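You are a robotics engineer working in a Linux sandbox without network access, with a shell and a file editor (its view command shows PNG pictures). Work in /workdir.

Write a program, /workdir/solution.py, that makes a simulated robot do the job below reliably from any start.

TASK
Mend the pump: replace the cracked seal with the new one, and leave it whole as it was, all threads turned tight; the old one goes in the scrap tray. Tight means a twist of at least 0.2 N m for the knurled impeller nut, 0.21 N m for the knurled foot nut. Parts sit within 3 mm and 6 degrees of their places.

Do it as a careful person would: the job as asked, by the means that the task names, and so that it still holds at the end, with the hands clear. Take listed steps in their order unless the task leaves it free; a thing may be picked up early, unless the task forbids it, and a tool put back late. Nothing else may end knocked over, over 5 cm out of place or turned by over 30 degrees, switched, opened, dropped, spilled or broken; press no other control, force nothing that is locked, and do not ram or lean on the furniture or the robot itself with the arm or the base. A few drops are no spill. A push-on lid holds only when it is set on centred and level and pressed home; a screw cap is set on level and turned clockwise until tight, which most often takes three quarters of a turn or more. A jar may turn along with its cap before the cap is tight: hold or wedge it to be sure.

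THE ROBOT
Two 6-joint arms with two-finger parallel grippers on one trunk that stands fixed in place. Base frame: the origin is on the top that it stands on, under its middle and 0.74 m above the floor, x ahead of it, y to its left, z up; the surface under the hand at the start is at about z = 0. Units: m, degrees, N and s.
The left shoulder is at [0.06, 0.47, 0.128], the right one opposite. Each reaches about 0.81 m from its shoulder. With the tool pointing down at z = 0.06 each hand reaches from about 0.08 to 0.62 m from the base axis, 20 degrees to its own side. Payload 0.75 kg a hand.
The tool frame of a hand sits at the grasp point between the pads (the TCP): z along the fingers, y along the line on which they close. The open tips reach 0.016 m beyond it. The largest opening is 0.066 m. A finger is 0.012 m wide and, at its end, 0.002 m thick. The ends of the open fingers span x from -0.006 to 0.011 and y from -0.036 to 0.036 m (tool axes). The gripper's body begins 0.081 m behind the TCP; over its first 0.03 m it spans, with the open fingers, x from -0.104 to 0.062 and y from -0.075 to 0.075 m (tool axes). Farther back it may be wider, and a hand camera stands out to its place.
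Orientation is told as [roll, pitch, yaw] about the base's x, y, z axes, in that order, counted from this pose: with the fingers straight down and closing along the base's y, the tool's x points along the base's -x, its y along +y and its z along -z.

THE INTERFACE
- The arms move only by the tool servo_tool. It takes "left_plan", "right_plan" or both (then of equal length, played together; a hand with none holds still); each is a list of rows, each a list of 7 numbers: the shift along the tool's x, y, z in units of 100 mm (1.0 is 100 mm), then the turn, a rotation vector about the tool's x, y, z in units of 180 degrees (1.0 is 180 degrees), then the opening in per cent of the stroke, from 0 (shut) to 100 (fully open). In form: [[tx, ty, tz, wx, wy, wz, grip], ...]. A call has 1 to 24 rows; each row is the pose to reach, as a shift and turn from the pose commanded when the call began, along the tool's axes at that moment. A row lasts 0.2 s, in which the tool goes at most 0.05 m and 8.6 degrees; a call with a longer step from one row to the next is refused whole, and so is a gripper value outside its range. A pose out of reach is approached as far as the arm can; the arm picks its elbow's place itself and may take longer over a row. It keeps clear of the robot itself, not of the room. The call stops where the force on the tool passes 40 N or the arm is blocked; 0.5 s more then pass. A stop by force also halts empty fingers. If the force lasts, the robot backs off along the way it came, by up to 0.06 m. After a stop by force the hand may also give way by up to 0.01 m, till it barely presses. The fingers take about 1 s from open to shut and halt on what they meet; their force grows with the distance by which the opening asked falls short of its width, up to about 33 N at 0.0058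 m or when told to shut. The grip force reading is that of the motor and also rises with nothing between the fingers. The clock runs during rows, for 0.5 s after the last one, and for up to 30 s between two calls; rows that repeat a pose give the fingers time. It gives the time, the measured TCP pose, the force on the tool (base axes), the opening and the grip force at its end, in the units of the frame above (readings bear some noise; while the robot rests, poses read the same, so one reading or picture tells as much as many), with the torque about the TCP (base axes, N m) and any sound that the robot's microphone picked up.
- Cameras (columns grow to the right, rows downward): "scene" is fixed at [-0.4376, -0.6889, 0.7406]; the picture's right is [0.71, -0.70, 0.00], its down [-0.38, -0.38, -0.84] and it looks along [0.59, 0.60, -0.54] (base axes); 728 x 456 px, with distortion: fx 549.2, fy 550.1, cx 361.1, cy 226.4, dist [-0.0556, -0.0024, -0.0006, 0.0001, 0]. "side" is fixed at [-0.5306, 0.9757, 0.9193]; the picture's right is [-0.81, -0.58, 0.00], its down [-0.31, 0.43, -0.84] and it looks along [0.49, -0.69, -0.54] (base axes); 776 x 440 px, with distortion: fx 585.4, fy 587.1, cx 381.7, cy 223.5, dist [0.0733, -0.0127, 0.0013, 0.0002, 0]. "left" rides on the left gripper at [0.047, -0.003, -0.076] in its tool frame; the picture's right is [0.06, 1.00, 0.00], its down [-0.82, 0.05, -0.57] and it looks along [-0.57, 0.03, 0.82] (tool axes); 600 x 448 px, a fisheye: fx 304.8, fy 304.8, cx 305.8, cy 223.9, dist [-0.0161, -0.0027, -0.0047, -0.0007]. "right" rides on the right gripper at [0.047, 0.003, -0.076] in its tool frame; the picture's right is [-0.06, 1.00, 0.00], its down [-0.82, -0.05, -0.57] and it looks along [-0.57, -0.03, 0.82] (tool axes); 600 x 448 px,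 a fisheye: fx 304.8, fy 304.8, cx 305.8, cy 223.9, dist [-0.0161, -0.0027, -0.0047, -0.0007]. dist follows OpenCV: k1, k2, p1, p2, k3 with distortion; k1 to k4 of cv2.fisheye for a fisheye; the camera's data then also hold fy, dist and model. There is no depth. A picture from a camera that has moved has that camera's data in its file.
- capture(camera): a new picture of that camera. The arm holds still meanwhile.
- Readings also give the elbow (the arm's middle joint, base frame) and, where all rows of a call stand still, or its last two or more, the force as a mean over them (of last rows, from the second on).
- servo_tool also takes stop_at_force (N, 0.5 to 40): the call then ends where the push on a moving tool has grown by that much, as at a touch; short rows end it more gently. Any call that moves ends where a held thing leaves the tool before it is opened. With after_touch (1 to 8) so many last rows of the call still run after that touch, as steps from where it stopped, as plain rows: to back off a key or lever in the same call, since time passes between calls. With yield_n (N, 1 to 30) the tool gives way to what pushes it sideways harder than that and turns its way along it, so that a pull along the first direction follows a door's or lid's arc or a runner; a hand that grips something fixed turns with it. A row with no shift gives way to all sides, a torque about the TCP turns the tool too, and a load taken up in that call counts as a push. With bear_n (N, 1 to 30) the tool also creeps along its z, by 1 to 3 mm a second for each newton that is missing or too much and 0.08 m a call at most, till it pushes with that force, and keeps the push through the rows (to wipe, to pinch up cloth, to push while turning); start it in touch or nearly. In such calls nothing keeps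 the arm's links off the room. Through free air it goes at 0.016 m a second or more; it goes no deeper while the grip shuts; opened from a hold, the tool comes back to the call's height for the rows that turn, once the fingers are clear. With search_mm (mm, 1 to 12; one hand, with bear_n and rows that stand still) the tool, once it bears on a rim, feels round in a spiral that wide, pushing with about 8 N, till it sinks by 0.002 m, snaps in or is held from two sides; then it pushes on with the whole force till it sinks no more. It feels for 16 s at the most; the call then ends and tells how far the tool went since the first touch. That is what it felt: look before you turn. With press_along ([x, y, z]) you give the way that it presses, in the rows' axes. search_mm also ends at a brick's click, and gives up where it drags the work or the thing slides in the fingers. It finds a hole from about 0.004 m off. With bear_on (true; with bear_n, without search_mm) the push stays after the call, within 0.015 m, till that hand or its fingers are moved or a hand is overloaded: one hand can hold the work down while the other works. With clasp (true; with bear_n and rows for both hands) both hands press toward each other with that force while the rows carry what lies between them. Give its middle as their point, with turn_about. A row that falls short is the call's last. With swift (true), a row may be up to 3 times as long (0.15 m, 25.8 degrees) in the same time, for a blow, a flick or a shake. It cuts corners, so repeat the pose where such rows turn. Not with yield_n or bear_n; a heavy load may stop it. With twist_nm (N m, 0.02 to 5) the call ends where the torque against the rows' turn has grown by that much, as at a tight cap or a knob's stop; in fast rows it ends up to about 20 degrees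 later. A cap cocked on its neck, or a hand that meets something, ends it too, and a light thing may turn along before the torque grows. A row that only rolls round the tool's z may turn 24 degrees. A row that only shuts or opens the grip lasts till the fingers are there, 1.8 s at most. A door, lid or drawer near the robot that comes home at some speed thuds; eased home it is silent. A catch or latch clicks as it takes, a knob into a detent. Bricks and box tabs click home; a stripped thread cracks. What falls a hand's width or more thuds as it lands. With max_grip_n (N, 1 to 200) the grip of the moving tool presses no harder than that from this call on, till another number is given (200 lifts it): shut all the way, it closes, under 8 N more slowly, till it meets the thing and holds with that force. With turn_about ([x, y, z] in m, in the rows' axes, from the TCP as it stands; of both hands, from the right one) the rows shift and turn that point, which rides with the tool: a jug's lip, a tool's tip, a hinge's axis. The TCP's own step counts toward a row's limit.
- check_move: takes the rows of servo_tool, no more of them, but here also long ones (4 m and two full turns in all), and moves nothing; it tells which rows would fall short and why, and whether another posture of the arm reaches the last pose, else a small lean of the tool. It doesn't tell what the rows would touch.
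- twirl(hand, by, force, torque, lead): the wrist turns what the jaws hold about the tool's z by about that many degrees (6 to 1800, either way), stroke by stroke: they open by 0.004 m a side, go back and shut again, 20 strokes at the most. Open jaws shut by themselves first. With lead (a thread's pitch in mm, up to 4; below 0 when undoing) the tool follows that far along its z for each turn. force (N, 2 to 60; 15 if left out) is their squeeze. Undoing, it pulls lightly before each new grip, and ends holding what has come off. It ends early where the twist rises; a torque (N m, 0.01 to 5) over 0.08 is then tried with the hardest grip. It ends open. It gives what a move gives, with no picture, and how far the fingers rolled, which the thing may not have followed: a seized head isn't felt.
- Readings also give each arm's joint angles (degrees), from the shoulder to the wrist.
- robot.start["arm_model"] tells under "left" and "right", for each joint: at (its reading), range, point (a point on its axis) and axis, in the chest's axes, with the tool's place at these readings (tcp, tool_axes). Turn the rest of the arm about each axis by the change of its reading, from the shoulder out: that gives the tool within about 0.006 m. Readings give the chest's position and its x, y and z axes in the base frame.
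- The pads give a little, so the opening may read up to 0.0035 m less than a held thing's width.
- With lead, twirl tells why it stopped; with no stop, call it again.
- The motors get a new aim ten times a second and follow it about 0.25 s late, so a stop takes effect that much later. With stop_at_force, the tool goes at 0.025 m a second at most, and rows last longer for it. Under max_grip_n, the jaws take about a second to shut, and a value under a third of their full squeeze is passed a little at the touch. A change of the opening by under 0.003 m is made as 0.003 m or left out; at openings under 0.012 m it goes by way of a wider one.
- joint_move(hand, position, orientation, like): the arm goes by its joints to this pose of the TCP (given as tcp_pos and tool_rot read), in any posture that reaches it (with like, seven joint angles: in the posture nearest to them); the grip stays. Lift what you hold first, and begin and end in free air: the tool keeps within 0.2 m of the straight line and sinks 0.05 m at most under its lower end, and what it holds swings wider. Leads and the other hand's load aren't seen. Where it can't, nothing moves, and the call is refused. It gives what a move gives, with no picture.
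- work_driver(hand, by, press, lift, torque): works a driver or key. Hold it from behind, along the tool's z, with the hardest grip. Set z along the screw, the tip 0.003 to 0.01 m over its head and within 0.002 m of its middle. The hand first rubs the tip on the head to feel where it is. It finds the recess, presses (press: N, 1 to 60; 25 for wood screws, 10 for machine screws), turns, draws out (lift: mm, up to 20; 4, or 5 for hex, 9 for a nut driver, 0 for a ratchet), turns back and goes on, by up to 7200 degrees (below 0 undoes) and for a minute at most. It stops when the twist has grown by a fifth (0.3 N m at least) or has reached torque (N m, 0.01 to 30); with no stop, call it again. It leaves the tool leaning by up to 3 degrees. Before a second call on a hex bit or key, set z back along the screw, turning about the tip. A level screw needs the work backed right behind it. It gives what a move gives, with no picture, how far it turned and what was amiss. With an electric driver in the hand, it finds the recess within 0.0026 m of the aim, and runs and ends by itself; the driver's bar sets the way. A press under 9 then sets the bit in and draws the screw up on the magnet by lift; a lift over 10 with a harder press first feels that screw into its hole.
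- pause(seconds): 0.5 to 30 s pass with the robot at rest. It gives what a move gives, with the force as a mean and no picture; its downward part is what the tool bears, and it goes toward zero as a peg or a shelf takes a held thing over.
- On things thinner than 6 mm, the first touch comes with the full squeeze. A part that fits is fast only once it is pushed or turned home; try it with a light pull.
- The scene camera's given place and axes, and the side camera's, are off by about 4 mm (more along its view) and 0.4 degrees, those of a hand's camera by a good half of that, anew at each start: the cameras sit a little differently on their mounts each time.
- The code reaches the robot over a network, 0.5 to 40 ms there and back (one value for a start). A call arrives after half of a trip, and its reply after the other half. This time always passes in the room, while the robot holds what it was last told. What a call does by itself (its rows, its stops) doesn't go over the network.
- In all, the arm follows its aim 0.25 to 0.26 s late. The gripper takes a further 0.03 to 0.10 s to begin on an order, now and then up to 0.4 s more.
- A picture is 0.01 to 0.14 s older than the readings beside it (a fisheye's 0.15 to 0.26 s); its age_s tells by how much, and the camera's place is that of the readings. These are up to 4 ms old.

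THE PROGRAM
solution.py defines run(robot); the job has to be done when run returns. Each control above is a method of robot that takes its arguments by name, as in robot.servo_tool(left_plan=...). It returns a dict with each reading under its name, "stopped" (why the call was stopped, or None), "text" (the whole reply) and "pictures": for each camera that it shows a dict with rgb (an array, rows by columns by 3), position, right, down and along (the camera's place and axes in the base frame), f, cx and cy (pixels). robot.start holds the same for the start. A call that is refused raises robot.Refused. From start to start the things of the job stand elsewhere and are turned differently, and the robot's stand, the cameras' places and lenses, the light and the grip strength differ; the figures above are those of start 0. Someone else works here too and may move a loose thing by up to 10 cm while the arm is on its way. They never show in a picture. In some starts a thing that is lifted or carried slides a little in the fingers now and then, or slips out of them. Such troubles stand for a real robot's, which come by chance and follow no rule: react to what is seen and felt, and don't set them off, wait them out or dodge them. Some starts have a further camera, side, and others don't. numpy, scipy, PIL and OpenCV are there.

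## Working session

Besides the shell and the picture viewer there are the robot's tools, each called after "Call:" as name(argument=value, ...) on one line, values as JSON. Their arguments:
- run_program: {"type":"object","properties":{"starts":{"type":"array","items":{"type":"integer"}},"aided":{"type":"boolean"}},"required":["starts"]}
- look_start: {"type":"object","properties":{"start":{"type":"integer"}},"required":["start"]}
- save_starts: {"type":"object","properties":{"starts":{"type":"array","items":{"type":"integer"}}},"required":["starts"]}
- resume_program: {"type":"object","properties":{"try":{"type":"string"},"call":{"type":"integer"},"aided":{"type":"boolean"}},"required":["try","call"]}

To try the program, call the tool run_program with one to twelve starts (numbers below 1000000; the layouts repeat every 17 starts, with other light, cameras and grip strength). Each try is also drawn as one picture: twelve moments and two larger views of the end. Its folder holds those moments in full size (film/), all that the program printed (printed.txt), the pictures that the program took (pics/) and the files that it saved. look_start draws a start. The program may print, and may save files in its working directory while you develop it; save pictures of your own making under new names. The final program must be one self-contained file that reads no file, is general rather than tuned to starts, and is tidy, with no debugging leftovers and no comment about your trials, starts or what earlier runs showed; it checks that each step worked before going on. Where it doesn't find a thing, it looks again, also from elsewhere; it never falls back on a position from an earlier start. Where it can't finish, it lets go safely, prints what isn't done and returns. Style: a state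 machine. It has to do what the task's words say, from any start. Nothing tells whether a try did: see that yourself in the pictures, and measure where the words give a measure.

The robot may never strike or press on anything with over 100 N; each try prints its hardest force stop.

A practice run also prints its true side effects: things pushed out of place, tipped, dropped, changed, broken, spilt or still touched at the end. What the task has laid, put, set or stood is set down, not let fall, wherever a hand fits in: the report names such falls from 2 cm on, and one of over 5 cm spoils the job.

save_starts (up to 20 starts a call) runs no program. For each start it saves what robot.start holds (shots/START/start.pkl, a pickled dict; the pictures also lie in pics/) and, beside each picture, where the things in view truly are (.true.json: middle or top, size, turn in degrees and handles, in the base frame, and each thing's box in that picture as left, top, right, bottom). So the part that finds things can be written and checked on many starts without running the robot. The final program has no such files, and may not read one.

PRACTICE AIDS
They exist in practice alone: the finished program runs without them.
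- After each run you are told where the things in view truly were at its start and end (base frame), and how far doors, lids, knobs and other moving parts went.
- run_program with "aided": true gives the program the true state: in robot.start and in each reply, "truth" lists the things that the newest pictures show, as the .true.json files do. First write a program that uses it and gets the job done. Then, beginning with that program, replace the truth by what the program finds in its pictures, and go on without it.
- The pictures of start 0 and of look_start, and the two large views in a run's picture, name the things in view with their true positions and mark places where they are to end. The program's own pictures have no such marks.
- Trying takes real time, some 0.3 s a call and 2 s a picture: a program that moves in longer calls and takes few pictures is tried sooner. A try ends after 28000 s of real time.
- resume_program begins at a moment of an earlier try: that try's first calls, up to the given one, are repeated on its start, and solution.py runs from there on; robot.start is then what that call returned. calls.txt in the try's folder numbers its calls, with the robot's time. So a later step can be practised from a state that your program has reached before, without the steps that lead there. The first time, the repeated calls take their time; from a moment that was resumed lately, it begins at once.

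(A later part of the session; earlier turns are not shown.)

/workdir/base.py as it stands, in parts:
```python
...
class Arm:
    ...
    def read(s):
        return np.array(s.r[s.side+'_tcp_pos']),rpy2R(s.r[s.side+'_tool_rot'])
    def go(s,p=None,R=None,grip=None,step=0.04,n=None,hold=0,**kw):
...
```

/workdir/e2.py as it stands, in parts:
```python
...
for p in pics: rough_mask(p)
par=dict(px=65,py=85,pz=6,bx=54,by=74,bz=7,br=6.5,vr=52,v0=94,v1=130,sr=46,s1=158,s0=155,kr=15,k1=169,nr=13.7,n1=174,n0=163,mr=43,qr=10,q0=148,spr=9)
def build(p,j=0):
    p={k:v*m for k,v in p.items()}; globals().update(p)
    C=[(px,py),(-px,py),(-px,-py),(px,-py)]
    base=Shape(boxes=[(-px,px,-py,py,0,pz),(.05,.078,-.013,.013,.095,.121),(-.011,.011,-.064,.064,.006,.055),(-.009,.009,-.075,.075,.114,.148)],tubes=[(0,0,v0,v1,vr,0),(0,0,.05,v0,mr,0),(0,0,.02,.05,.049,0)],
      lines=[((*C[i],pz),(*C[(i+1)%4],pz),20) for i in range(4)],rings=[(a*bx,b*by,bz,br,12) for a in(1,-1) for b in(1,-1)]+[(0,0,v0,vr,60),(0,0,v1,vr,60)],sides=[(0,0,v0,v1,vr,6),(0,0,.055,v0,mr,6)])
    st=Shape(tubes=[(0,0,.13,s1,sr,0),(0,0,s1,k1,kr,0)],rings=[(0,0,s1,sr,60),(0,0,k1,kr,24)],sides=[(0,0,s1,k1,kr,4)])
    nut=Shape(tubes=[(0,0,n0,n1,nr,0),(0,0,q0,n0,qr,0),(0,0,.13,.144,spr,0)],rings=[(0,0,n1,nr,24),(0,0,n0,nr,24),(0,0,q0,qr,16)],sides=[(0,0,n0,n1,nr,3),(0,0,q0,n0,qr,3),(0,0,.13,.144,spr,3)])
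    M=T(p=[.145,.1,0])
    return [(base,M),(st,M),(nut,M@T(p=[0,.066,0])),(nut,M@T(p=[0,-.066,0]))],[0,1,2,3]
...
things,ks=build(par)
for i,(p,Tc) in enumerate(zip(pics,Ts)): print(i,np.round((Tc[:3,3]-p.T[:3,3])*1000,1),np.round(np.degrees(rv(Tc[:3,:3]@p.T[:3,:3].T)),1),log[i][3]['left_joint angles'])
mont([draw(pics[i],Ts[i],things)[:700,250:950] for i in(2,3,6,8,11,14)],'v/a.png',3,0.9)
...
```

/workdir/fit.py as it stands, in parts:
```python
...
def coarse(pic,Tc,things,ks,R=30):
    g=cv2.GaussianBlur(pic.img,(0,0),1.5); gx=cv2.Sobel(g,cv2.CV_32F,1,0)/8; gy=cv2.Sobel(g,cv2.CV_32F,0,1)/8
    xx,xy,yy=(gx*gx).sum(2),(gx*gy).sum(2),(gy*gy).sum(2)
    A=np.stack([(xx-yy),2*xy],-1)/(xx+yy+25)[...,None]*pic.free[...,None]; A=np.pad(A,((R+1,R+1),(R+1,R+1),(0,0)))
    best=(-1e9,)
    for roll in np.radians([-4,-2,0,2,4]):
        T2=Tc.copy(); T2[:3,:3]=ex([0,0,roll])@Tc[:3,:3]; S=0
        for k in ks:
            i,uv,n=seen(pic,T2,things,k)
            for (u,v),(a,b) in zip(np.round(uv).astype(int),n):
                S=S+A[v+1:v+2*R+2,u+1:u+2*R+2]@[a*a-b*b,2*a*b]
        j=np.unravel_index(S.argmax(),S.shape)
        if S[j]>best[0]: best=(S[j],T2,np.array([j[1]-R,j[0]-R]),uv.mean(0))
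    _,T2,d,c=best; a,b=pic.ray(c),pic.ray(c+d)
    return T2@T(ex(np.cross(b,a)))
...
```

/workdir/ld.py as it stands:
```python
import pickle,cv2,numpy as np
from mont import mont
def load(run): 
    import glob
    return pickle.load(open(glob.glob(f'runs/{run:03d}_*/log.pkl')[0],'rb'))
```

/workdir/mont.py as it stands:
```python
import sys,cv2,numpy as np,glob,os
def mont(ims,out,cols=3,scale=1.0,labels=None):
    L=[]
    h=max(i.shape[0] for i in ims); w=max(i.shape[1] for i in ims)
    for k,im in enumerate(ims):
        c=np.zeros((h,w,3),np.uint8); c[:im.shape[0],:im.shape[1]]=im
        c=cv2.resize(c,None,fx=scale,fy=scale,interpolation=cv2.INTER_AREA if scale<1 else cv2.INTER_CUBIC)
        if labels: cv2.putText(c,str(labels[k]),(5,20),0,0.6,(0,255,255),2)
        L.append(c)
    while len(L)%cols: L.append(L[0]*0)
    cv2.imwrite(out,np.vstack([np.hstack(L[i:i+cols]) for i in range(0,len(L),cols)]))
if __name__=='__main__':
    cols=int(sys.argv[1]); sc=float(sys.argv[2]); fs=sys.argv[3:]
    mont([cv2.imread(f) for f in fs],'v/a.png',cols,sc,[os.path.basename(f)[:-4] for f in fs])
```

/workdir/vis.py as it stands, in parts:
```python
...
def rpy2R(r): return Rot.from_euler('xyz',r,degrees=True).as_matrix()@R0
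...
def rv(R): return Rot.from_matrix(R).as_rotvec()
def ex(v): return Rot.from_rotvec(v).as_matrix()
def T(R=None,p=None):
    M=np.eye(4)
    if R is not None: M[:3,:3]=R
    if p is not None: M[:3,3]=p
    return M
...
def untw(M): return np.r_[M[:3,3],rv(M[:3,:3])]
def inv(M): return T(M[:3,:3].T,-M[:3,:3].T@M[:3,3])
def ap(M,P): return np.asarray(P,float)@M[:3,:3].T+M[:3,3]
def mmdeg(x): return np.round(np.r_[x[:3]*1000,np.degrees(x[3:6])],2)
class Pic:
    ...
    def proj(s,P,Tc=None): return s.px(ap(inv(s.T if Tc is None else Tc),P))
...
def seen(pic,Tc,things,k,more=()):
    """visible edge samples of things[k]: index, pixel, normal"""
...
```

View /workdir/v/a.png

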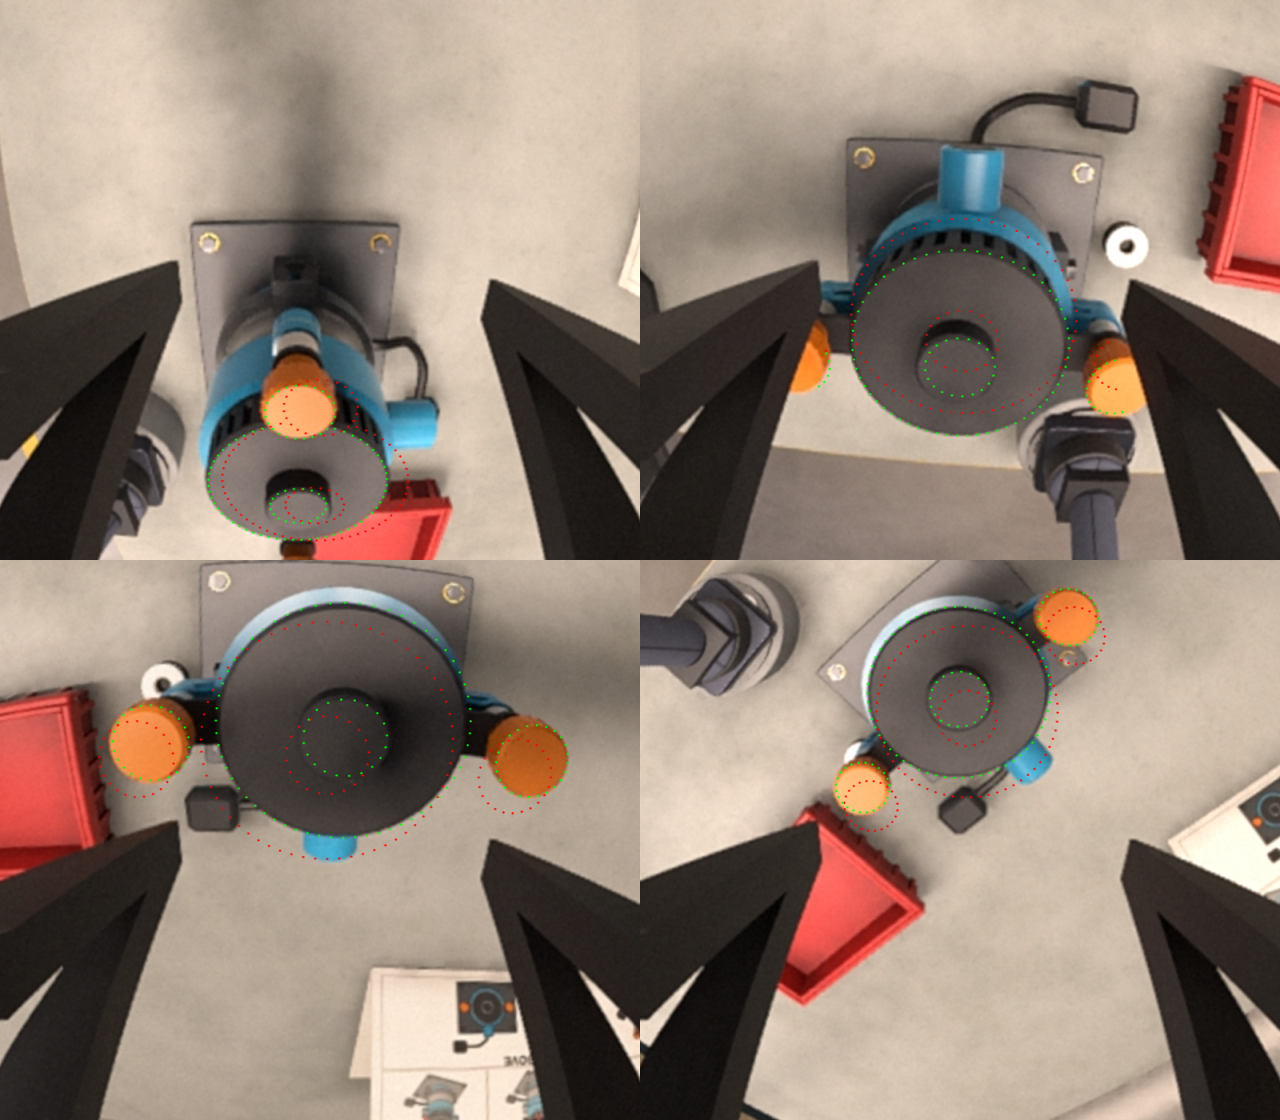

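```bash
cd /workdir; python3 - <<'EOF'
s=open('fit.py').read()
s=s.replace("S=0\n        for k in ks:\n            i,uv,n=seen(pic,T2,things,k)","S=0; U=[]\n        for k in ks:\n            i,uv,n=seen(pic,T2,things,k); U.append(uv)").replace("uv.mean(0))","np.vstack(U).mean(0))")
open('fit.py','w').write(s)
EOF
time python3 e2.py
```

```text
px=67.01(0.15) py=85.49(0.14) pz=5.69(0.38) bx=55.08(0.17) by=72.89(0.15) bz=5.80(0.44) br=6.89(0.08) vr=51.72(0.06) v0=92.29(0.19) v1=130.72(0.14) sr=45.42(0.05) s1=155.95(0.11) kr=14.42(0.05) k1=169.59(0.16) nr=14.11(0.03) n0=162.46(0.12) mr=45.65(0.18) qr=10.47(0.12) q0=145.73(0.23) spr=8.96(0.33)
inl [0.75, 0.56, 0.53, 0.5, 0.42, 0.33, 0.46, 0.51, 0.59, 0.46, 0.64, 0.64, 0.81, 0.76, 0.82, 0.6, 0.68, 0.44, 0.65, 0.77, 0.59]
px=67.78(0.16) py=86.19(0.13) pz=5.39(0.37) bx=56.43(0.16) by=73.00(0.17) bz=5.69(0.50) br=6.94(0.09) vr=51.89(0.06) v0=92.02(0.20) v1=131.07(0.15) sr=45.83(0.05) s1=154.77(0.12) kr=14.33(0.05) k1=170.08(0.16) nr=14.11(0.03) n0=162.51(0.13) mr=46.24(0.16) qr=10.80(0.10) q0=145.67(0.17) spr=9.01(0.41)
inl [0.78, 0.81, 0.65, 0.5, 0.49, 0.43, 0.5, 0.46, 0.58, 0.68, 0.72, 0.8, 0.9, 0.79, 0.88, 0.82, 0.79, 0.6, 0.75, 0.82, 0.59]
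0 [-1.2 -4.2 -0.5] [ 0.6 -3.1 -0.1] [77.2, 4.9, 0.0, 74.1, -0.5, 101.7, -2.7]
1 [-2.3 -3.8 -0.2] [ 0.7 -3.8 -0.4] [76.0, -1.9, 0.0, 83.1, -0.5, 99.8, -4.1]
2 [-1.9 -2.5  0.2] [ 0.9 -4.6 -0.7] [70.4, -21.2, 0.0, 109.6, -0.5, 92.0, -19.8]
3 [ 4.1 -1.9 -1.2] [ 0.6 -2.8 -2.4] [70.1, -18.7, 0.0, 128.0, -0.5, 70.4, -19.9]
4 [-8.1 -7.   7.8] [ 3.9 -2.4  0. ] [70.1, -12.3, 0.0, 135.8, -0.5, 54.6, -20.0]
5 [-11.8  -0.8   8.5] [ 3.8 -1.2  0.3] [59.6, -23.8, 0.0, 151.8, 23.0, 32.2, -48.3]
6 [ 2.4 -2.  -0.2] [ 1.6 -2.  -1.9] [59.6, -32.8, 0.0, 143.4, 15.9, 49.1, -38.9]
7 [-1.3 -0.6  0.7] [ 1.8 -2.5 -0.6] [52.9, -5.7, 0.0, 115.8, -0.1, 69.7, -82.1]
8 [ 1.6 -4.9 -2. ] [ 1.1 -1.8 -1.5] [60.3, 14.5, 0.0, 89.8, -0.3, 75.6, -118.4]
9 [-0.9 -3.3 -1.3] [ 1.7 -3.6 -1.8] [52.4, 25.8, 0.0, 85.7, 19.4, 84.2, -131.3]
10 [-0.1 -4.4  3.1] [ 1.2 -3.8 -0.9] [61.5, 12.9, 0.0, 80.5, -0.3, 87.8, -117.4]
11 [ 0.4 -4.9  2.5] [ 0.7 -3.6 -0.6] [69.4, 8.3, 0.0, 75.3, -0.4, 97.5, -109.8]
12 [ 1.3 -4.5  2.3] [ 0.2 -3.5 -0.5] [77.3, 5.1, 0.0, 78.8, -0.5, 97.0, -102.0]
13 [-2.9 -3.5 -0. ] [ 0.6 -3.9 -0.5] [77.3, 5.0, 0.0, 78.9, -0.5, 97.0, -13.3]
14 [-3.9 -6.  -3.5] [ 0.4 -3.6 -0.5] [77.3, 4.9, 0.0, 78.9, -0.5, 96.9, 76.9]
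15 [-3.4 -5.9 -3.3] [ 0.  -3.4 -0.5] [84.2, 3.7, 0.0, 80.4, -0.6, 96.8, 83.8]
16 [-1.6 -4.9 -2.1] [ 0.4 -3.6 -0.6] [82.2, -15.4, 0.0, 100.8, -0.6, 95.2, 52.6]
17 [ 0.5 -3.5 -0.5] [-0.  -2.2 -1.9] [90.2, -14.5, 0.0, 122.2, -0.7, 72.0, 45.7]
18 [-1.7 -4.8 -1.8] [-0.1 -3.5 -0.5] [90.6, -16.5, 0.0, 102.5, -0.7, 94.9, 45.6]
19 [-4.3 -5.5 -2.6] [ 0.4 -3.3  0.5] [77.5, 8.0, 0.0, 60.1, -0.6, 112.0, 32.4]
20 [-3.6 -0.2 -3. ] [-0.9 -3.4  0.1] [79.2, 19.5, 0.0, 57.7, -0.6, 103.5, 34.0]
real	0m12.924s
user	0m12.951s
sys	0m0.261s
```

View /workdir/v/a.png

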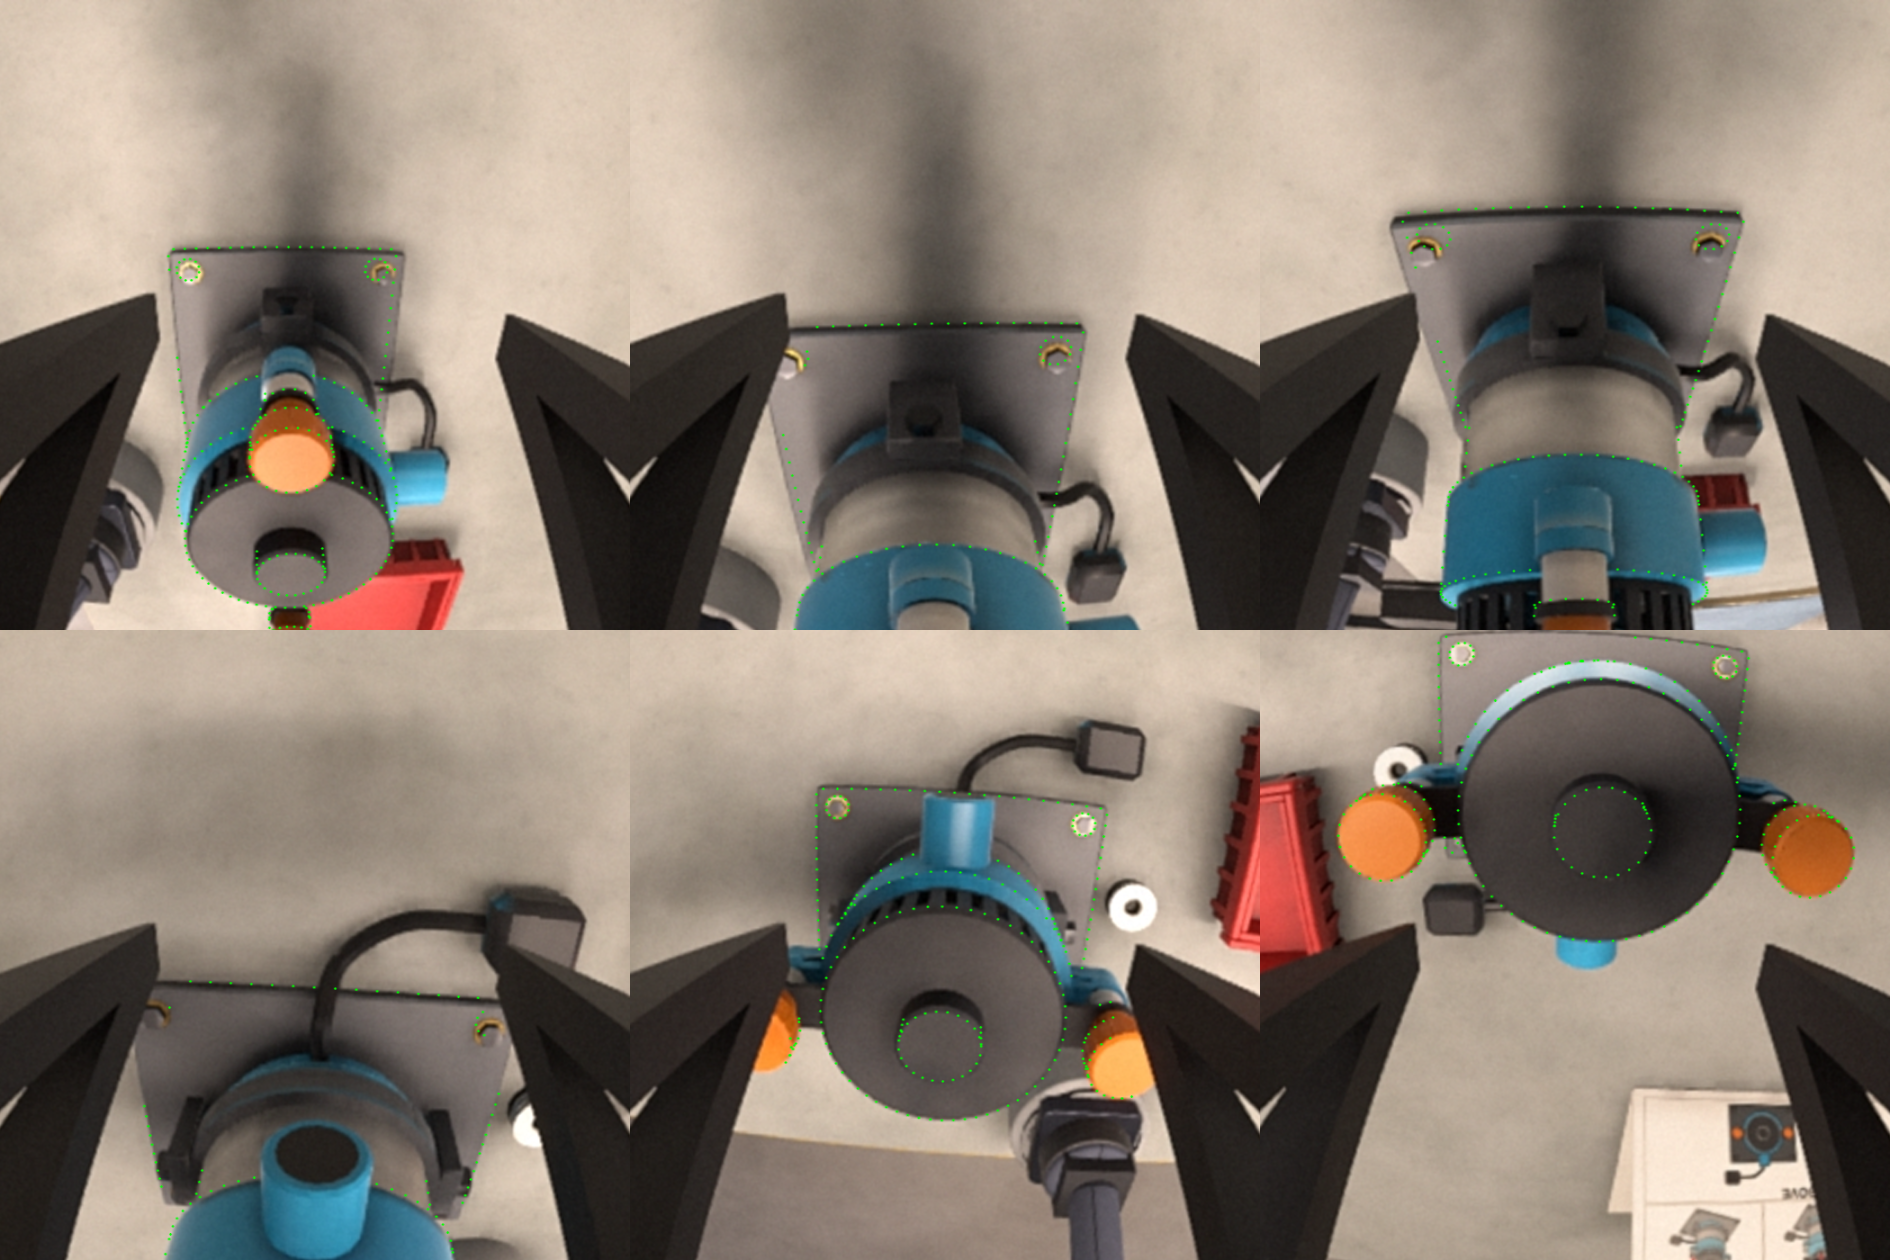

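```bash
cd /workdir; sed -i 's/px=65,py=85,pz=6,bx=54,by=74,bz=7,br=6.5,vr=52,v0=94,v1=130,sr=46,s1=158/px=70,py=85,pz=6,bx=58,by=73,bz=7,br=7,vr=52,v0=92,v1=130,sr=46,s1=155/; s/mr=43,qr=10,q0=148/mr=46,qr=10,q0=148/; s/n0=163/n0=162/; s/lines=\[((\*C\[i\],pz),(\*C\[(i+1)%4\],pz),20) for i in range(4)\]/lines=[((*C[i],z),(*C[(i+1)%4],z),20) for i in range(4) for z in(0,pz)]/' e2.py; python3 e2.py; cat > kin.py <<'EOF'
from vis import *
class Chain:
    def __init__(s,start,side):
        a=start['arm_model'][side]; s.at=np.radians(a['at']); c=np.array(start['chest position'])
        s.pt=np.array(a['point'])+c; s.ax=np.array(a['axis']); u,_,v=np.linalg.svd(np.array(a['tool_axes']).T); s.T0=T(u@v,np.array(a['tcp'])+c)
    def fk(s,q):
        M=np.eye(4); J=[]
        for i in(0,1,3,4,5,6):
            ax=s.ax[i]/np.linalg.norm(s.ax[i]); J.append((M[:3,:3]@ax,ap(M,s.pt[i])))
            R=ex(ax*(np.radians(q[i])-s.at[i])); M=M@T(R,s.pt[i]-R@s.pt[i])
        return M@s.T0,J
EOF
cat > e3.py <<'EOF'
from ld import *
from kin import *
log=load(3); Ts,par=pickle.load(open('e2.pkl','rb')); ch=Chain(pickle.load(open('shots/13/start.pkl','rb')),'left')
A=[];b=[];Wt=[]
for l,Tc in zip(log,Ts):
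    r=l[3]; q=r['left_joint angles']; M,J=ch.fk(q); Tr=T(rpy2R(r['left_tool_rot']),r['left_tcp_pos']); p=Pic(l[2])
    c=p.T[:3,3]
    Jm=np.array([np.r_[np.cross(a,c-o),a] for a,o in J]).T
    R=Tr[:3,:3]; Mm=np.block([[R,0*R],[0*R,R]])
    A.append(np.c_[Jm,Mm]); b.append(np.r_[Tc[:3,3]-c,rv(Tc[:3,:3]@p.T[:3,:3].T)])
    #print(mmdeg(untw(inv(M)@Tr)))
w=np.repeat([1/0.001,1/0.005],3); A=np.array(A);b=np.array(b)
P=np.diag(1/np.r_[[.05]*6,[.002]*3,[.005]*3])
x=np.linalg.lstsq(np.vstack([(A*w[:,None]).reshape(-1,12),P]),np.r_[(b*w).ravel(),np.zeros(12)],rcond=None)[0]
print(np.degrees(x[:6]).round(2),mmdeg(x[6:]))
for i in range(len(A)): print(i,mmdeg(b[i]-A[i]@x),log[i][3]['left_contact_force'],log[i][3]['left_torque'])
EOF
python3 e3.py
```

```text
px=70.91(0.09) py=85.92(0.10) pz=5.44(0.15) bx=57.47(0.11) by=72.54(0.11) bz=8.37(0.26) br=6.90(0.06) vr=52.10(0.05) v0=91.36(0.13) v1=130.98(0.10) sr=45.96(0.04) s1=154.19(0.08) kr=14.36(0.05) k1=169.88(0.15) nr=14.10(0.03) n0=162.03(0.10) mr=47.60(0.11) qr=9.14(0.08) q0=149.19(0.12) spr=9.34(0.12)
inl [0.89, 0.83, 0.73, 0.78, 0.75, 0.79, 0.71, 0.51, 0.78, 0.64, 0.74, 0.79, 0.9, 0.85, 0.83, 0.82, 0.76, 0.63, 0.81, 0.82, 0.57]
px=70.91(0.09) py=85.99(0.10) pz=5.43(0.17) bx=57.44(0.11) by=72.56(0.11) bz=7.74(0.27) br=6.99(0.07) vr=52.07(0.05) v0=91.36(0.14) v1=131.04(0.11) sr=45.94(0.05) s1=154.26(0.09) kr=14.33(0.05) k1=169.94(0.15) nr=14.11(0.03) n0=162.22(0.12) mr=47.64(0.13) qr=9.16(0.08) q0=149.39(0.13) spr=9.34(0.15)
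inl [0.89, 0.85, 0.76, 0.77, 0.72, 0.77, 0.71, 0.71, 0.73, 0.66, 0.75, 0.82, 0.91, 0.86, 0.88, 0.85, 0.9, 0.66, 0.83, 0.87, 0.56]
0 [-2.7 -4.  -0.7] [ 0.6 -3.6 -0.1] [77.2, 4.9, 0.0, 74.1, -0.5, 101.7, -2.7]
1 [-1.6 -3.5 -0.4] [ 0.6 -3.6 -0.3] [76.0, -1.9, 0.0, 83.1, -0.5, 99.8, -4.1]
2 [ 0.7 -2.6  1.9] [ 1.3 -3.7 -0.7] [70.4, -21.2, 0.0, 109.6, -0.5, 92.0, -19.8]
3 [ 1.4 -2.3  1.9] [ 1.6 -3.4 -2. ] [70.1, -18.7, 0.0, 128.0, -0.5, 70.4, -19.9]
4 [ 1.  -2.9  5.9] [ 2.8 -2.9 -2.8] [70.1, -12.3, 0.0, 135.8, -0.5, 54.6, -20.0]
5 [ 0.5  2.1 -0.7] [ 1.6 -2.9 -2.9] [59.6, -23.8, 0.0, 151.8, 23.0, 32.2, -48.3]
6 [ 0.8  1.9 -0. ] [ 1.7 -3.2 -1.6] [59.6, -32.8, 0.0, 143.4, 15.9, 49.1, -38.9]
7 [ 2.7 -2.7  4.2] [ 2.  -3.5 -2.1] [52.9, -5.7, 0.0, 115.8, -0.1, 69.7, -82.1]
8 [ 0.8 -5.6  3.9] [ 1.2 -4.  -1.7] [60.3, 14.5, 0.0, 89.8, -0.3, 75.6, -118.4]
9 [ 2.7 -4.9 -2.1] [ 2.  -3.3 -2.1] [52.4, 25.8, 0.0, 85.7, 19.4, 84.2, -131.3]
10 [-0.7 -5.   4.1] [ 1.2 -4.2 -1.1] [61.5, 12.9, 0.0, 80.5, -0.3, 87.8, -117.4]
11 [-0.2 -4.9  2.8] [ 0.7 -3.9 -0.6] [69.4, 8.3, 0.0, 75.3, -0.4, 97.5, -109.8]
12 [ 0.7 -4.5  2.5] [ 0.2 -3.7 -0.5] [77.3, 5.1, 0.0, 78.8, -0.5, 97.0, -102.0]
13 [-2.2 -3.2 -0. ] [ 0.5 -3.7 -0.5] [77.3, 5.0, 0.0, 78.9, -0.5, 97.0, -13.3]
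14 [-3.1 -6.1 -3.3] [ 0.4 -3.3 -0.5] [77.3, 4.9, 0.0, 78.9, -0.5, 96.9, 76.9]
15 [-2.8 -6.1 -3.1] [ 0.  -3.2 -0.5] [84.2, 3.7, 0.0, 80.4, -0.6, 96.8, 83.8]
16 [-1.3 -4.9 -1.8] [ 0.4 -3.4 -0.5] [82.2, -15.4, 0.0, 100.8, -0.6, 95.2, 52.6]
17 [-0.7 -3.4 -1.2] [ 0.1 -2.8 -1.8] [90.2, -14.5, 0.0, 122.2, -0.7, 72.0, 45.7]
18 [-1.2 -4.9 -1.3] [-0.1 -3.3 -0.5] [90.6, -16.5, 0.0, 102.5, -0.7, 94.9, 45.6]
19 [-4.3 -5.5 -2.5] [ 0.5 -3.3  0.5] [77.5, 8.0, 0.0, 60.1, -0.6, 112.0, 32.4]
20 [-2.8 -0.9 -2.9] [-0.7 -3.1  0.2] [79.2, 19.5, 0.0, 57.7, -0.6, 103.5, 34.0]
[ 1.53  0.63 -0.3  -3.61 -0.84  0.72] [ 1.58 -1.26 -2.8  -0.05  0.49  0.01]
0 [ 0.1  -0.18 -0.44 -0.22 -0.06  0.01] [-2.7, 7.9, -4.3] [0.22, 0.14, -0.01]
1 [ 0.07  0.08 -0.6  -0.21 -0.02 -0.05] [1.6, -10.2, 6.0] [0.21, 0.14, 0.03]
2 [-1.28 -0.41 -0.24  0.05 -0.04  0.03] [1.0, -6.5, 2.2] [0.13, 0.05, 0.0]
3 [-1.06 -0.62 -0.13  0.43  0.01  0.05] [-0.7, 0.5, 4.4] [0.29, 0.11, 0.07]
4 [-1.09 -1.26  4.14  1.81  0.15  0.04] [-1.3, -0.7, 13.5] [-0.76, 0.01, -0.11]
5 [-0.91  0.89 -1.72 -0.07 -0.28 -0.05] [3.0, -5.9, -0.9] [0.06, 0.06, -0.03]
6 [-1.88  0.57 -1.22 -0.14 -0.21  0.28] [1.6, -0.5, -5.2] [-0.32, -0.06, 0.08]
7 [-0.29  0.09  0.67  0.11 -0.12 -0.06] [-5.2, 5.5, -3.0] [-0.33, -0.08, 0.07]
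8 [ 0.55 -0.42  1.41 -0.01 -0.23  0.03] [-4.7, 7.8, -2.3] [-0.33, -0.04, 0.07]
9 [ 1.64 -2.07  0.02 -0.03  0.17 -0.12] [-7.0, 8.0, 0.4] [-0.13, -0.29, 0.11]
10 [-1.21 -0.13  1.44 -0.04 -0.28 -0.  ] [2.1, -2.7, -3.9] [-0.22, -0.01, -0.01]
11 [-0.58 -0.59 -0.2  -0.04  0.19 -0.13] [0.5, -0.7, -5.6] [-0.28, -0.01, -0.08]
12 [ 0.63 -0.43 -0.69 -0.08  0.41 -0.06] [2.2, -12.3, 4.6] [0.24, 0.12, -0.03]
13 [ 0.18  0.23 -0.36 -0.29  0.01 -0.02] [2.1, -9.3, 3.9] [0.26, 0.04, -0.03]
14 [-0.16 -0.22 -0.52  0.08 -0.2  -0.06] [2.5, -7.7, 3.1] [0.2, 0.03, -0.03]
15 [ 0.66 -0.41 -0.4   0.12 -0.05 -0.  ] [0.2, -11.6, 4.8] [0.31, 0.12, 0.0]
16 [-0.5  -0.41 -0.5   0.15 -0.13  0.03] [2.6, -6.4, 3.2] [-0.12, 0.12, 0.03]
17 [ 0.02 -0.83 -0.26  0.29  0.33  0.1 ] [0.8, -0.4, 4.6] [0.29, 0.01, 0.01]
18 [ 0.02 -0.87 -0.24  0.12  0.05  0.06] [-0.6, -1.2, -5.4] [-0.25, -0.03, -0.01]
19 [-0.2  -0.02 -0.68 -0.14 -0.25 -0.05] [-2.1, 10.3, -8.3] [-0.26, -0.18, 0.04]
20 [ 2.73  4.01 -0.28 -1.26  0.18  0.21] [-2.4, 11.3, -4.2] [0.27, -0.05, 0.0]
```

```bash
cd /workdir; cat > solution.py <<'EOF'
exec(open('/workdir/base.py').read())
def run(robot):
    L=Arm(robot,'left'); R=Arm(robot,'right'); log=[]; mv=[]
    def rd(A): return {k:v for k,v in A.r.items() if k not in('pictures','text')}
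    def cap(A,tag):
        r=robot.capture(camera=A.side); log.append((tag,A.side,r['pictures'][A.side],rd(A),A.p,A.R)); return r
    R.go([0.33,-0.42,0.2],rpy2R([0,30,0]))
    for g in(100,70,45,20):
        R.go(grip=g,hold=4); cap(R,'f')
    L.go([0.22,0.15,0.33],rpy2R([0,0,-80]))
    L.go([0.145,0.1,0.25],rpy2R([0,0,-80]))
    rng=np.random.default_rng(0)
    def rec(tag): mv.append((tag,rd(L),L.p.copy(),L.R.copy()))
    for k in range(4):
        L.r=robot.pause(seconds=1); rec('pause')
    for ax in range(3):
        for sg in(1,-1):
            for k in range(7):
                L.go(L.p+np.eye(3)[ax]*0.0015*sg); rec('ax%d'%ax)
    for t in range(4):
        tp=np.array([0.145,0.1,0.23])+rng.uniform(-1,1,3)*[0.01,0.07,0.02]; tR=rpy2R([0,0,rng.uniform(-120,0)])
        L.go(tp,tR); rec('T'); 
        for k in range(5):
            p,Rr=L.read(); L.go(L.p+tp-p,tR@Rr.T@L.R); rec((tp,tR))
    pickle.dump(log,open('log.pkl','wb')); pickle.dump(mv,open('mv.pkl','wb'))
EOF
```

```text
(no output)
```

Call:
run_program(starts=[13,7])

```text
start 13: the program ran to its end; ended at 72 s after 81 calls; force stops 0; side effects: none; picture: runs/004_start13/film.png
truly, at the start (base frame, m): new seal middle [0.156, -0.009, 0.007], turned -29.0 degrees; suction plate middle [0.145, 0.1, 0.134], turned -90.0 degrees; strainer basket middle [0.145, 0.1, 0.15], turned -90.0 degrees; stud spacer middle [0.145, 0.166, 0.137], turned -90.0 degrees; stud spacer middle [0.145, 0.034, 0.137], turned -90.0 degrees; knurled foot nut middle [0.145, 0.166, 0.161], turned -90.0 degrees; knurled foot nut middle [0.145, 0.034, 0.161], turned -90.0 degrees; scrap tray top [0.22, -0.16, 0.008], turned -90.0 degrees; drainage pump leaflet middle [0.512, 0.357, 0.133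], turned -92.0 degrees; scrap tray middle [0.22, -0.16, 0.022], turned -90.0 degrees
truly, at the end (base frame, m): new seal middle [0.156, -0.009, 0.007], turned -29.0 degrees; suction plate middle [0.145, 0.1, 0.134], turned -90.0 degrees; strainer basket middle [0.145, 0.1, 0.15], turned -90.0 degrees; stud spacer middle [0.145, 0.166, 0.137], turned -90.0 degrees; stud spacer middle [0.145, 0.034, 0.137], turned -90.0 degrees; knurled foot nut middle [0.145, 0.166, 0.161], turned -90.0 degrees; knurled foot nut middle [0.145, 0.034, 0.161], turned -90.0 degrees; scrap tray top [0.22, -0.16, 0.008], turned -90.0 degrees; scrap tray middle [0.22, -0.16, 0.022], turned -90.0 degrees

start 7: the program ran to its end; ended at 72 s after 81 calls; force stops 0; side effects: none; picture: runs/004_start7/film.png
truly, at the start (base frame, m): new seal middle [0.245, -0.016, 0.007], turned 109.0 degrees; suction plate middle [0.145, 0.1, 0.134], turned -90.0 degrees; strainer basket middle [0.145, 0.1, 0.15], turned -90.0 degrees; stud spacer middle [0.145, 0.166, 0.137], turned -90.0 degrees; stud spacer middle [0.145, 0.034, 0.137], turned -90.0 degrees; knurled foot nut middle [0.145, 0.166, 0.161], turned -90.0 degrees; knurled foot nut middle [0.145, 0.034, 0.161], turned -90.0 degrees; scrap tray top [0.22, -0.16, 0.008], turned -90.0 degrees; drainage pump leaflet middle [0.431, 0.428, 0.133], turned -87.0 degrees; scrap tray middle [0.22, -0.16, 0.022], turned -90.0 degrees
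truly, at the end (base frame, m): new seal middle [0.245, -0.016, 0.007], turned 109.0 degrees; suction plate middle [0.145, 0.1, 0.134], turned -90.0 degrees; strainer basket middle [0.145, 0.1, 0.15], turned -90.0 degrees; stud spacer middle [0.145, 0.166, 0.137], turned -90.0 degrees; stud spacer middle [0.145, 0.034, 0.137], turned -90.0 degrees; knurled foot nut middle [0.145, 0.166, 0.161], turned -90.0 degrees; knurled foot nut middle [0.145, 0.034, 0.161], turned -90.0 degrees; scrap tray top [0.22, -0.16, 0.008], turned -90.0 degrees; scrap tray middle [0.22, -0.16, 0.022], turned -90.0 degrees
```

```bash
cd /workdir; cat >> kin.py <<'EOF'
    def jac(s,q):
        M,J=s.fk(q); return M,np.array([np.r_[np.cross(a,M[:3,3]-o),a] for a,o in J]).T
    def ik(s,M,q):
        q=np.array(q,float)
        for _ in range(20):
            C,J=s.jac(q); e=np.r_[M[:3,3]-C[:3,3],rv(M[:3,:3]@C[:3,:3].T)]
            q[[0,1,3,4,5,6]]+=np.degrees(np.clip(np.linalg.solve(J,e),-.3,.3))
        return q
EOF
cat > e4.py <<'EOF'
from ld import *
from kin import *
np.set_printoptions(suppress=True,linewidth=200)
mv=pickle.load(open('runs/004_start13/mv.pkl','rb')); ch=Chain(pickle.load(open('shots/13/start.pkl','rb')),'left')
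I=[0,1,3,4,5,6];q0=None
for tag,r,p,R in mv:
    q=r['left_joint angles']; Tr=T(rpy2R(r['left_tool_rot']),r['left_tcp_pos']); qa=ch.ik(Tr,q); qc=ch.ik(T(R,p),q)
    if q0 is None: q0=qa; p0=p
    if isinstance(tag,str): print(tag,np.round((p-p0)*1e3,1),np.round((Tr[:3,3]-p0)*1e3,1),np.round((qc-qa)[I],2),r['left_contact_force'])
    else: print('   err',np.round((Tr[:3,3]-tag[0])*1e3,1),np.degrees(rv(Tr[:3,:3]@tag[1].T)).round(1),np.round((qc-qa)[I],2))
EOF
python3 e4.py
```

```text
pause [0. 0. 0.] [-0.1  0.9  2.3] [-0.3   0.3   0.06  0.59 -0.13 -0.04] [0.4, 0.2, 4.0]
pause [0. 0. 0.] [-0.1  0.9  2. ] [-0.3   0.3  -0.    0.59 -0.07 -0.04] [0.8, 0.5, 4.2]
pause [0. 0. 0.] [0.  1.1 1.8] [-0.27  0.34 -0.09  0.59 -0.02 -0.02] [-0.2, -0.3, 3.7]
pause [0. 0. 0.] [0.  1.1 1.5] [-0.28  0.28 -0.07  0.6  -0.08 -0.02] [0.4, 0.6, 2.6]
ax0 [1.5 0.  0. ] [0.2 1.  1.1] [-0.47  0.32 -0.2   0.6   0.01 -0.22] [-0.8, 1.7, 1.7]
ax0 [3. 0. 0.] [1.1 1.  0.5] [-0.56  0.29 -0.28  0.6   0.02 -0.51] [-0.8, 3.7, -0.4]
ax0 [4.5 0.  0. ] [2.7 1.1 0.2] [-0.54  0.25 -0.28  0.61 -0.04 -0.49] [-0.6, 2.2, -0.4]
ax0 [6. 0. 0.] [3.9 1.4 0. ] [-0.58  0.33 -0.42  0.61  0.03 -0.52] [-1.4, 4.5, -0.5]
ax0 [7.5 0.  0. ] [ 5.6  1.4 -1.1] [-0.55  0.2  -0.47  0.62  0.01 -0.5 ] [-2.0, 6.3, -2.7]
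ax0 [9. 0. 0.] [ 6.7  1.3 -1.5] [-0.61  0.21 -0.56  0.62  0.09 -0.56] [-2.9, 7.7, -4.5]
ax0 [10.5  0.   0. ] [ 8.1  1.4 -1.5] [-0.62  0.24 -0.59  0.62  0.1  -0.57] [-2.9, 7.9, -6.0]
ax0 [9. 0. 0.] [ 8.1  1.3 -1.4] [-0.41  0.14 -0.45  0.62  0.05 -0.35] [-0.9, 2.7, 0.0]
ax0 [7.5 0.  0. ] [ 8.1  1.2 -1.4] [-0.19  0.05 -0.33  0.62  0.03 -0.14] [-0.1, 0.6, 1.8]
ax0 [6. 0. 0.] [ 7.4  0.8 -1.5] [-0.09 -0.07 -0.21  0.62  0.01 -0.03] [-0.2, -0.2, 1.7]
ax0 [4.5 0.  0. ] [ 5.3  0.4 -1.6] [-0.19 -0.11 -0.16  0.62  0.01 -0.14] [0.7, -1.0, 0.4]
ax0 [3. 0. 0.] [ 3.8  0.2 -1.5] [-0.2  -0.16 -0.09  0.62 -0.02 -0.14] [0.4, -1.5, 1.0]
ax0 [1.5 0.  0. ] [ 3.  -0.1 -1.7] [-0.11 -0.24 -0.02  0.62 -0.01 -0.05] [2.5, -5.5, 3.7]
ax0 [0. 0. 0.] [ 1.3  0.  -2.3] [-0.13 -0.27 -0.1   0.62 -0.   -0.08] [1.8, -6.7, 5.1]
ax1 [0.  1.5 0. ] [ 0.9  0.9 -4.1] [-0.22 -0.48 -0.18  0.63  0.09 -0.16] [3.5, -8.0, 5.1]
ax1 [0. 3. 0.] [ 0.9  1.5 -5.5] [-0.26 -0.84  0.01  0.65 -0.03 -0.2 ] [4.1, -11.4, 5.0]
ax1 [0.  4.5 0. ] [ 0.5  2.9 -5.2] [-0.32 -0.85  0.07  0.64 -0.09 -0.27] [1.9, -11.8, 4.2]
ax1 [0. 6. 0.] [ 0.2  4.1 -4.7] [-0.38 -0.9   0.22  0.64 -0.19 -0.32] [2.6, -12.5, 5.2]
ax1 [0.  7.5 0. ] [-0.3  5.7 -5.8] [-0.45 -0.91  0.02  0.65 -0.08 -0.4 ] [2.2, -11.5, 4.6]
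ax1 [0. 9. 0.] [-0.4  7.7 -5.4] [-0.45 -0.81 -0.03  0.65 -0.13 -0.4 ] [2.6, -11.7, 4.6]
ax1 [ 0.  10.5  0. ] [-0.5  9.  -4.8] [-0.48 -0.79  0.05  0.65 -0.13 -0.42] [2.3, -12.2, 4.7]
ax1 [0. 9. 0.] [-0.5  8.8 -4.8] [-0.43 -0.54 -0.26  0.65 -0.07 -0.38] [1.7, -9.7, 3.5]
ax1 [0.  7.5 0. ] [-0.5  8.8 -4.8] [-0.38 -0.25 -0.61  0.65 -0.   -0.32] [0.3, -0.8, -1.8]
ax1 [0. 6. 0.] [-0.4  8.6 -4.4] [-0.31  0.06 -0.92  0.64  0.09 -0.26] [-1.1, 4.7, -5.6]
ax1 [0.  4.5 0. ] [ 0.   6.9 -2. ] [-0.25  0.31 -0.77  0.62  0.19 -0.2 ] [-1.0, 8.3, -3.8]
ax1 [0. 3. 0.] [ 0.5  5.2 -1.8] [-0.23  0.32 -0.75  0.71  0.27 -0.17] [-1.3, 8.6, -4.9]
ax1 [0.  1.5 0. ] [ 0.7  3.7 -1.8] [-0.15  0.24 -0.65  0.62  0.14 -0.09] [-2.3, 9.1, -4.9]
ax1 [0. 0. 0.] [ 1.   2.1 -1.4] [-0.11  0.13 -0.44  0.62 -0.06 -0.05] [-1.8, 8.8, -5.4]
ax2 [0.  0.  1.5] [ 1.1  1.7 -0.3] [-0.1   0.13 -0.51  0.62  0.11 -0.05] [-1.5, 9.7, -5.8]
ax2 [0. 0. 3.] [0.9 1.6 1.1] [-0.14  0.12 -0.52  0.62  0.13 -0.08] [-1.5, 8.8, -6.5]
ax2 [0.  0.  4.5] [1.  1.8 2. ] [-0.12  0.1  -0.61  0.62  0.14 -0.05] [-2.3, 8.5, -6.9]
ax2 [0. 0. 6.] [0.9 2.1 3.6] [-0.12  0.16 -0.67  0.62  0.14 -0.06] [-1.3, 9.0, -6.2]
ax2 [0.  0.  7.5] [0.8 2.  5.5] [-0.14  0.14 -0.57  0.62  0.06 -0.07] [-0.4, 8.6, -5.4]
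ax2 [0. 0. 9.] [0.8 1.8 6.7] [-0.15  0.11 -0.59  0.62  0.11 -0.07] [-1.7, 8.7, -6.2]
ax2 [ 0.   0.  10.5] [0.9 1.2 8.8] [-0.15  0.05 -0.39  0.62  0.07 -0.07] [-1.9, 10.1, -6.1]
ax2 [0. 0. 9.] [0.9 1.1 8.8] [-0.15 -0.01 -0.03  0.62 -0.23 -0.08] [0.4, -0.9, 2.2]
ax2 [0.  0.  7.5] [0.9 0.8 8.4] [-0.16 -0.02  0.2   0.61 -0.35 -0.09] [0.9, -3.1, 5.5]
ax2 [0. 0. 6.] [1.  0.4 7.3] [-0.16 -0.11  0.39  0.61 -0.45 -0.09] [0.8, -2.6, 4.0]
ax2 [0.  0.  4.5] [1.  0.6 5.2] [-0.16 -0.13  0.3   0.62 -0.44 -0.09] [-0.3, -2.8, 4.8]
ax2 [0. 0. 3.] [1.1 0.4 2.6] [-0.15 -0.15  0.11  0.62 -0.23 -0.08] [1.1, -4.6, 4.7]
ax2 [0.  0.  1.5] [ 1.1 -0.3  2.3] [-0.17 -0.24  0.46  0.61 -0.39 -0.11] [1.0, -3.3, 4.8]
ax2 [0. 0. 0.] [ 1.1  0.3 -0.6] [-0.15 -0.24  0.18  0.62 -0.32 -0.09] [0.8, -4.0, 4.8]
T [  2.7 -32.2 -38.4] [  3.2 -28.7 -39.8] [-0.14  0.13 -0.46  0.64 -0.44 -0.46] [-1.2, 9.8, -2.5]
   err [-0.1  0.2 -1. ] [ 0.  -0.1 -0.2] [-0.23  0.18 -0.72  0.79 -0.24 -0.36]
   err [-0.3 -1.3  0.3] [-0.2 -0.1 -0.3] [-0.35  0.09 -0.54  0.88 -0.12 -0.2 ]
   err [-0.4 -1.4  0.6] [-0.3  0.1 -0.1] [-0.36 -0.   -0.31  0.68 -0.03 -0.12]
   err [ 0.9 -1.2  0.3] [-0.3  0.3  0. ] [-0.11 -0.1  -0.12  0.34  0.12  0.11]
   err [0.9 0.1 0.4] [0.1 0.2 0. ] [ 0.08 -0.2   0.08  0.19 -0.11  0.29]
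T [  6.3  57.8 -15.7] [  6.3  54.6 -19.7] [-0.52 -0.92  0.25  0.6   0.15 -0.08] [1.6, -10.2, 1.9]
   err [1.1 0.7 0.5] [-0.1 -0.1  0.2] [-0.34 -0.8   0.2   0.67  0.15 -0.06]
   err [1.  1.  0.8] [-0.1 -0.1  0.4] [-0.15 -0.62  0.17  0.74  0.07 -0.23]
   err [-1.   1.4 -1.1] [0.3 0.1 0.2] [-0.26 -0.5  -0.16  0.76  0.01 -0.49]
   err [-1.7  1.3 -1. ] [ 0.2  0.2 -0.3] [-0.4  -0.36 -0.49  0.64 -0.09 -0.3 ]
   err [-0.1  0.9  0.3] [-0.   0.1 -0.2] [-0.28 -0.2  -0.6   0.5  -0.16  0.06]
T [ 0.9 60.9 -7.4] [  1.4  60.5 -13.1] [-0.1  -0.64 -0.42  0.28  0.2  -0.57] [1.0, -4.6, -1.1]
   err [ 0.   0.7 -2.3] [ 0.4 -0.2 -0.2] [-0.29 -0.71 -0.78  0.64  0.29 -0.52]
   err [-0.4 -0.5 -0.1] [ 0.1 -0.  -0.2] [-0.42 -0.82 -0.69  0.71  0.24 -0.41]
   err [-0.2 -0.1  0.5] [ 0.1 -0.  -0.2] [-0.5  -0.88 -0.53  0.78  0.07 -0.25]
   err [0.4 0.8 2.3] [-0.3  0.1  0.1] [-0.26 -0.64 -0.36  0.57 -0.14 -0.09]
   err [0.  0.4 2.3] [-0.3 -0.1  0.1] [-0.23 -0.4  -0.18  0.56 -0.27 -0.14]
T [  7.1 -65.3 -10.8] [  8.6 -63.7 -12.5] [ 0.03 -0.12 -0.15  0.44 -0.31  0.27] [-2.5, 10.8, -5.5]
   err [ 1.2 -0.3  0.3] [ 0.3 -0.2  0.3] [ 0.04 -0.43  0.38  0.74 -0.75  0.  ]
   err [ 0.9 -1.6 -1.2] [ 0.1 -0.2  0.1] [-0.   -0.81  0.73  0.96 -0.73 -0.13]
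   err [-1.2 -1.9 -4.7] [ 0.   0.3 -0.2] [-0.08 -1.11  0.27  0.68 -0.08 -0.07]
   err [-1.5 -0.3 -4.7] [ 0.5  0.3 -0.2] [-0.18 -1.36 -0.27  0.45  0.19 -0.02]
   err [ 0.2  0.4 -1.2] [ 0.4 -0.2 -0.1] [-0.26 -1.48 -0.32  0.69  0.03  0.01]
```

```bash
cd /workdir; python3 -c "
from ld import *
from vis import *
log=pickle.load(open('runs/004_start13/log.pkl','rb'))
ims=[]
for l in (log[0],log[2]):
    im=(255*(l[2]['rgb'][:,:,::-1]/255.)**0.55).astype(np.uint8)
    a=cv2.resize(im[130:448,0:330],None,fx=2.5,fy=2.5,interpolation=cv2.INTER_CUBIC)
    p=Pic(l[2]); r=l[3]; Tr=T(rpy2R(r['right_tool_rot']),r['right_tcp_pos']); w=r['right_grip_width']
    for P in [(.006,-w/2,.016),(-.006,-w/2,.016),(0,-w/2,0)]:
        u=(p.proj(ap(Tr,P))-[0,130])*2.5; cv2.circle(a,tuple(u.astype(int)),3,(0,0,255),-1)
    for x in range(0,330,50): a[::6,int(x*2.5)]=(0,255,0)
    for y in range(20,318,50): a[int(y*2.5),::6]=(0,255,0)
    ims.append(a); print(w)
mont(ims,'v/a.png',2)
"
```

```text
0.0659
0.03
```

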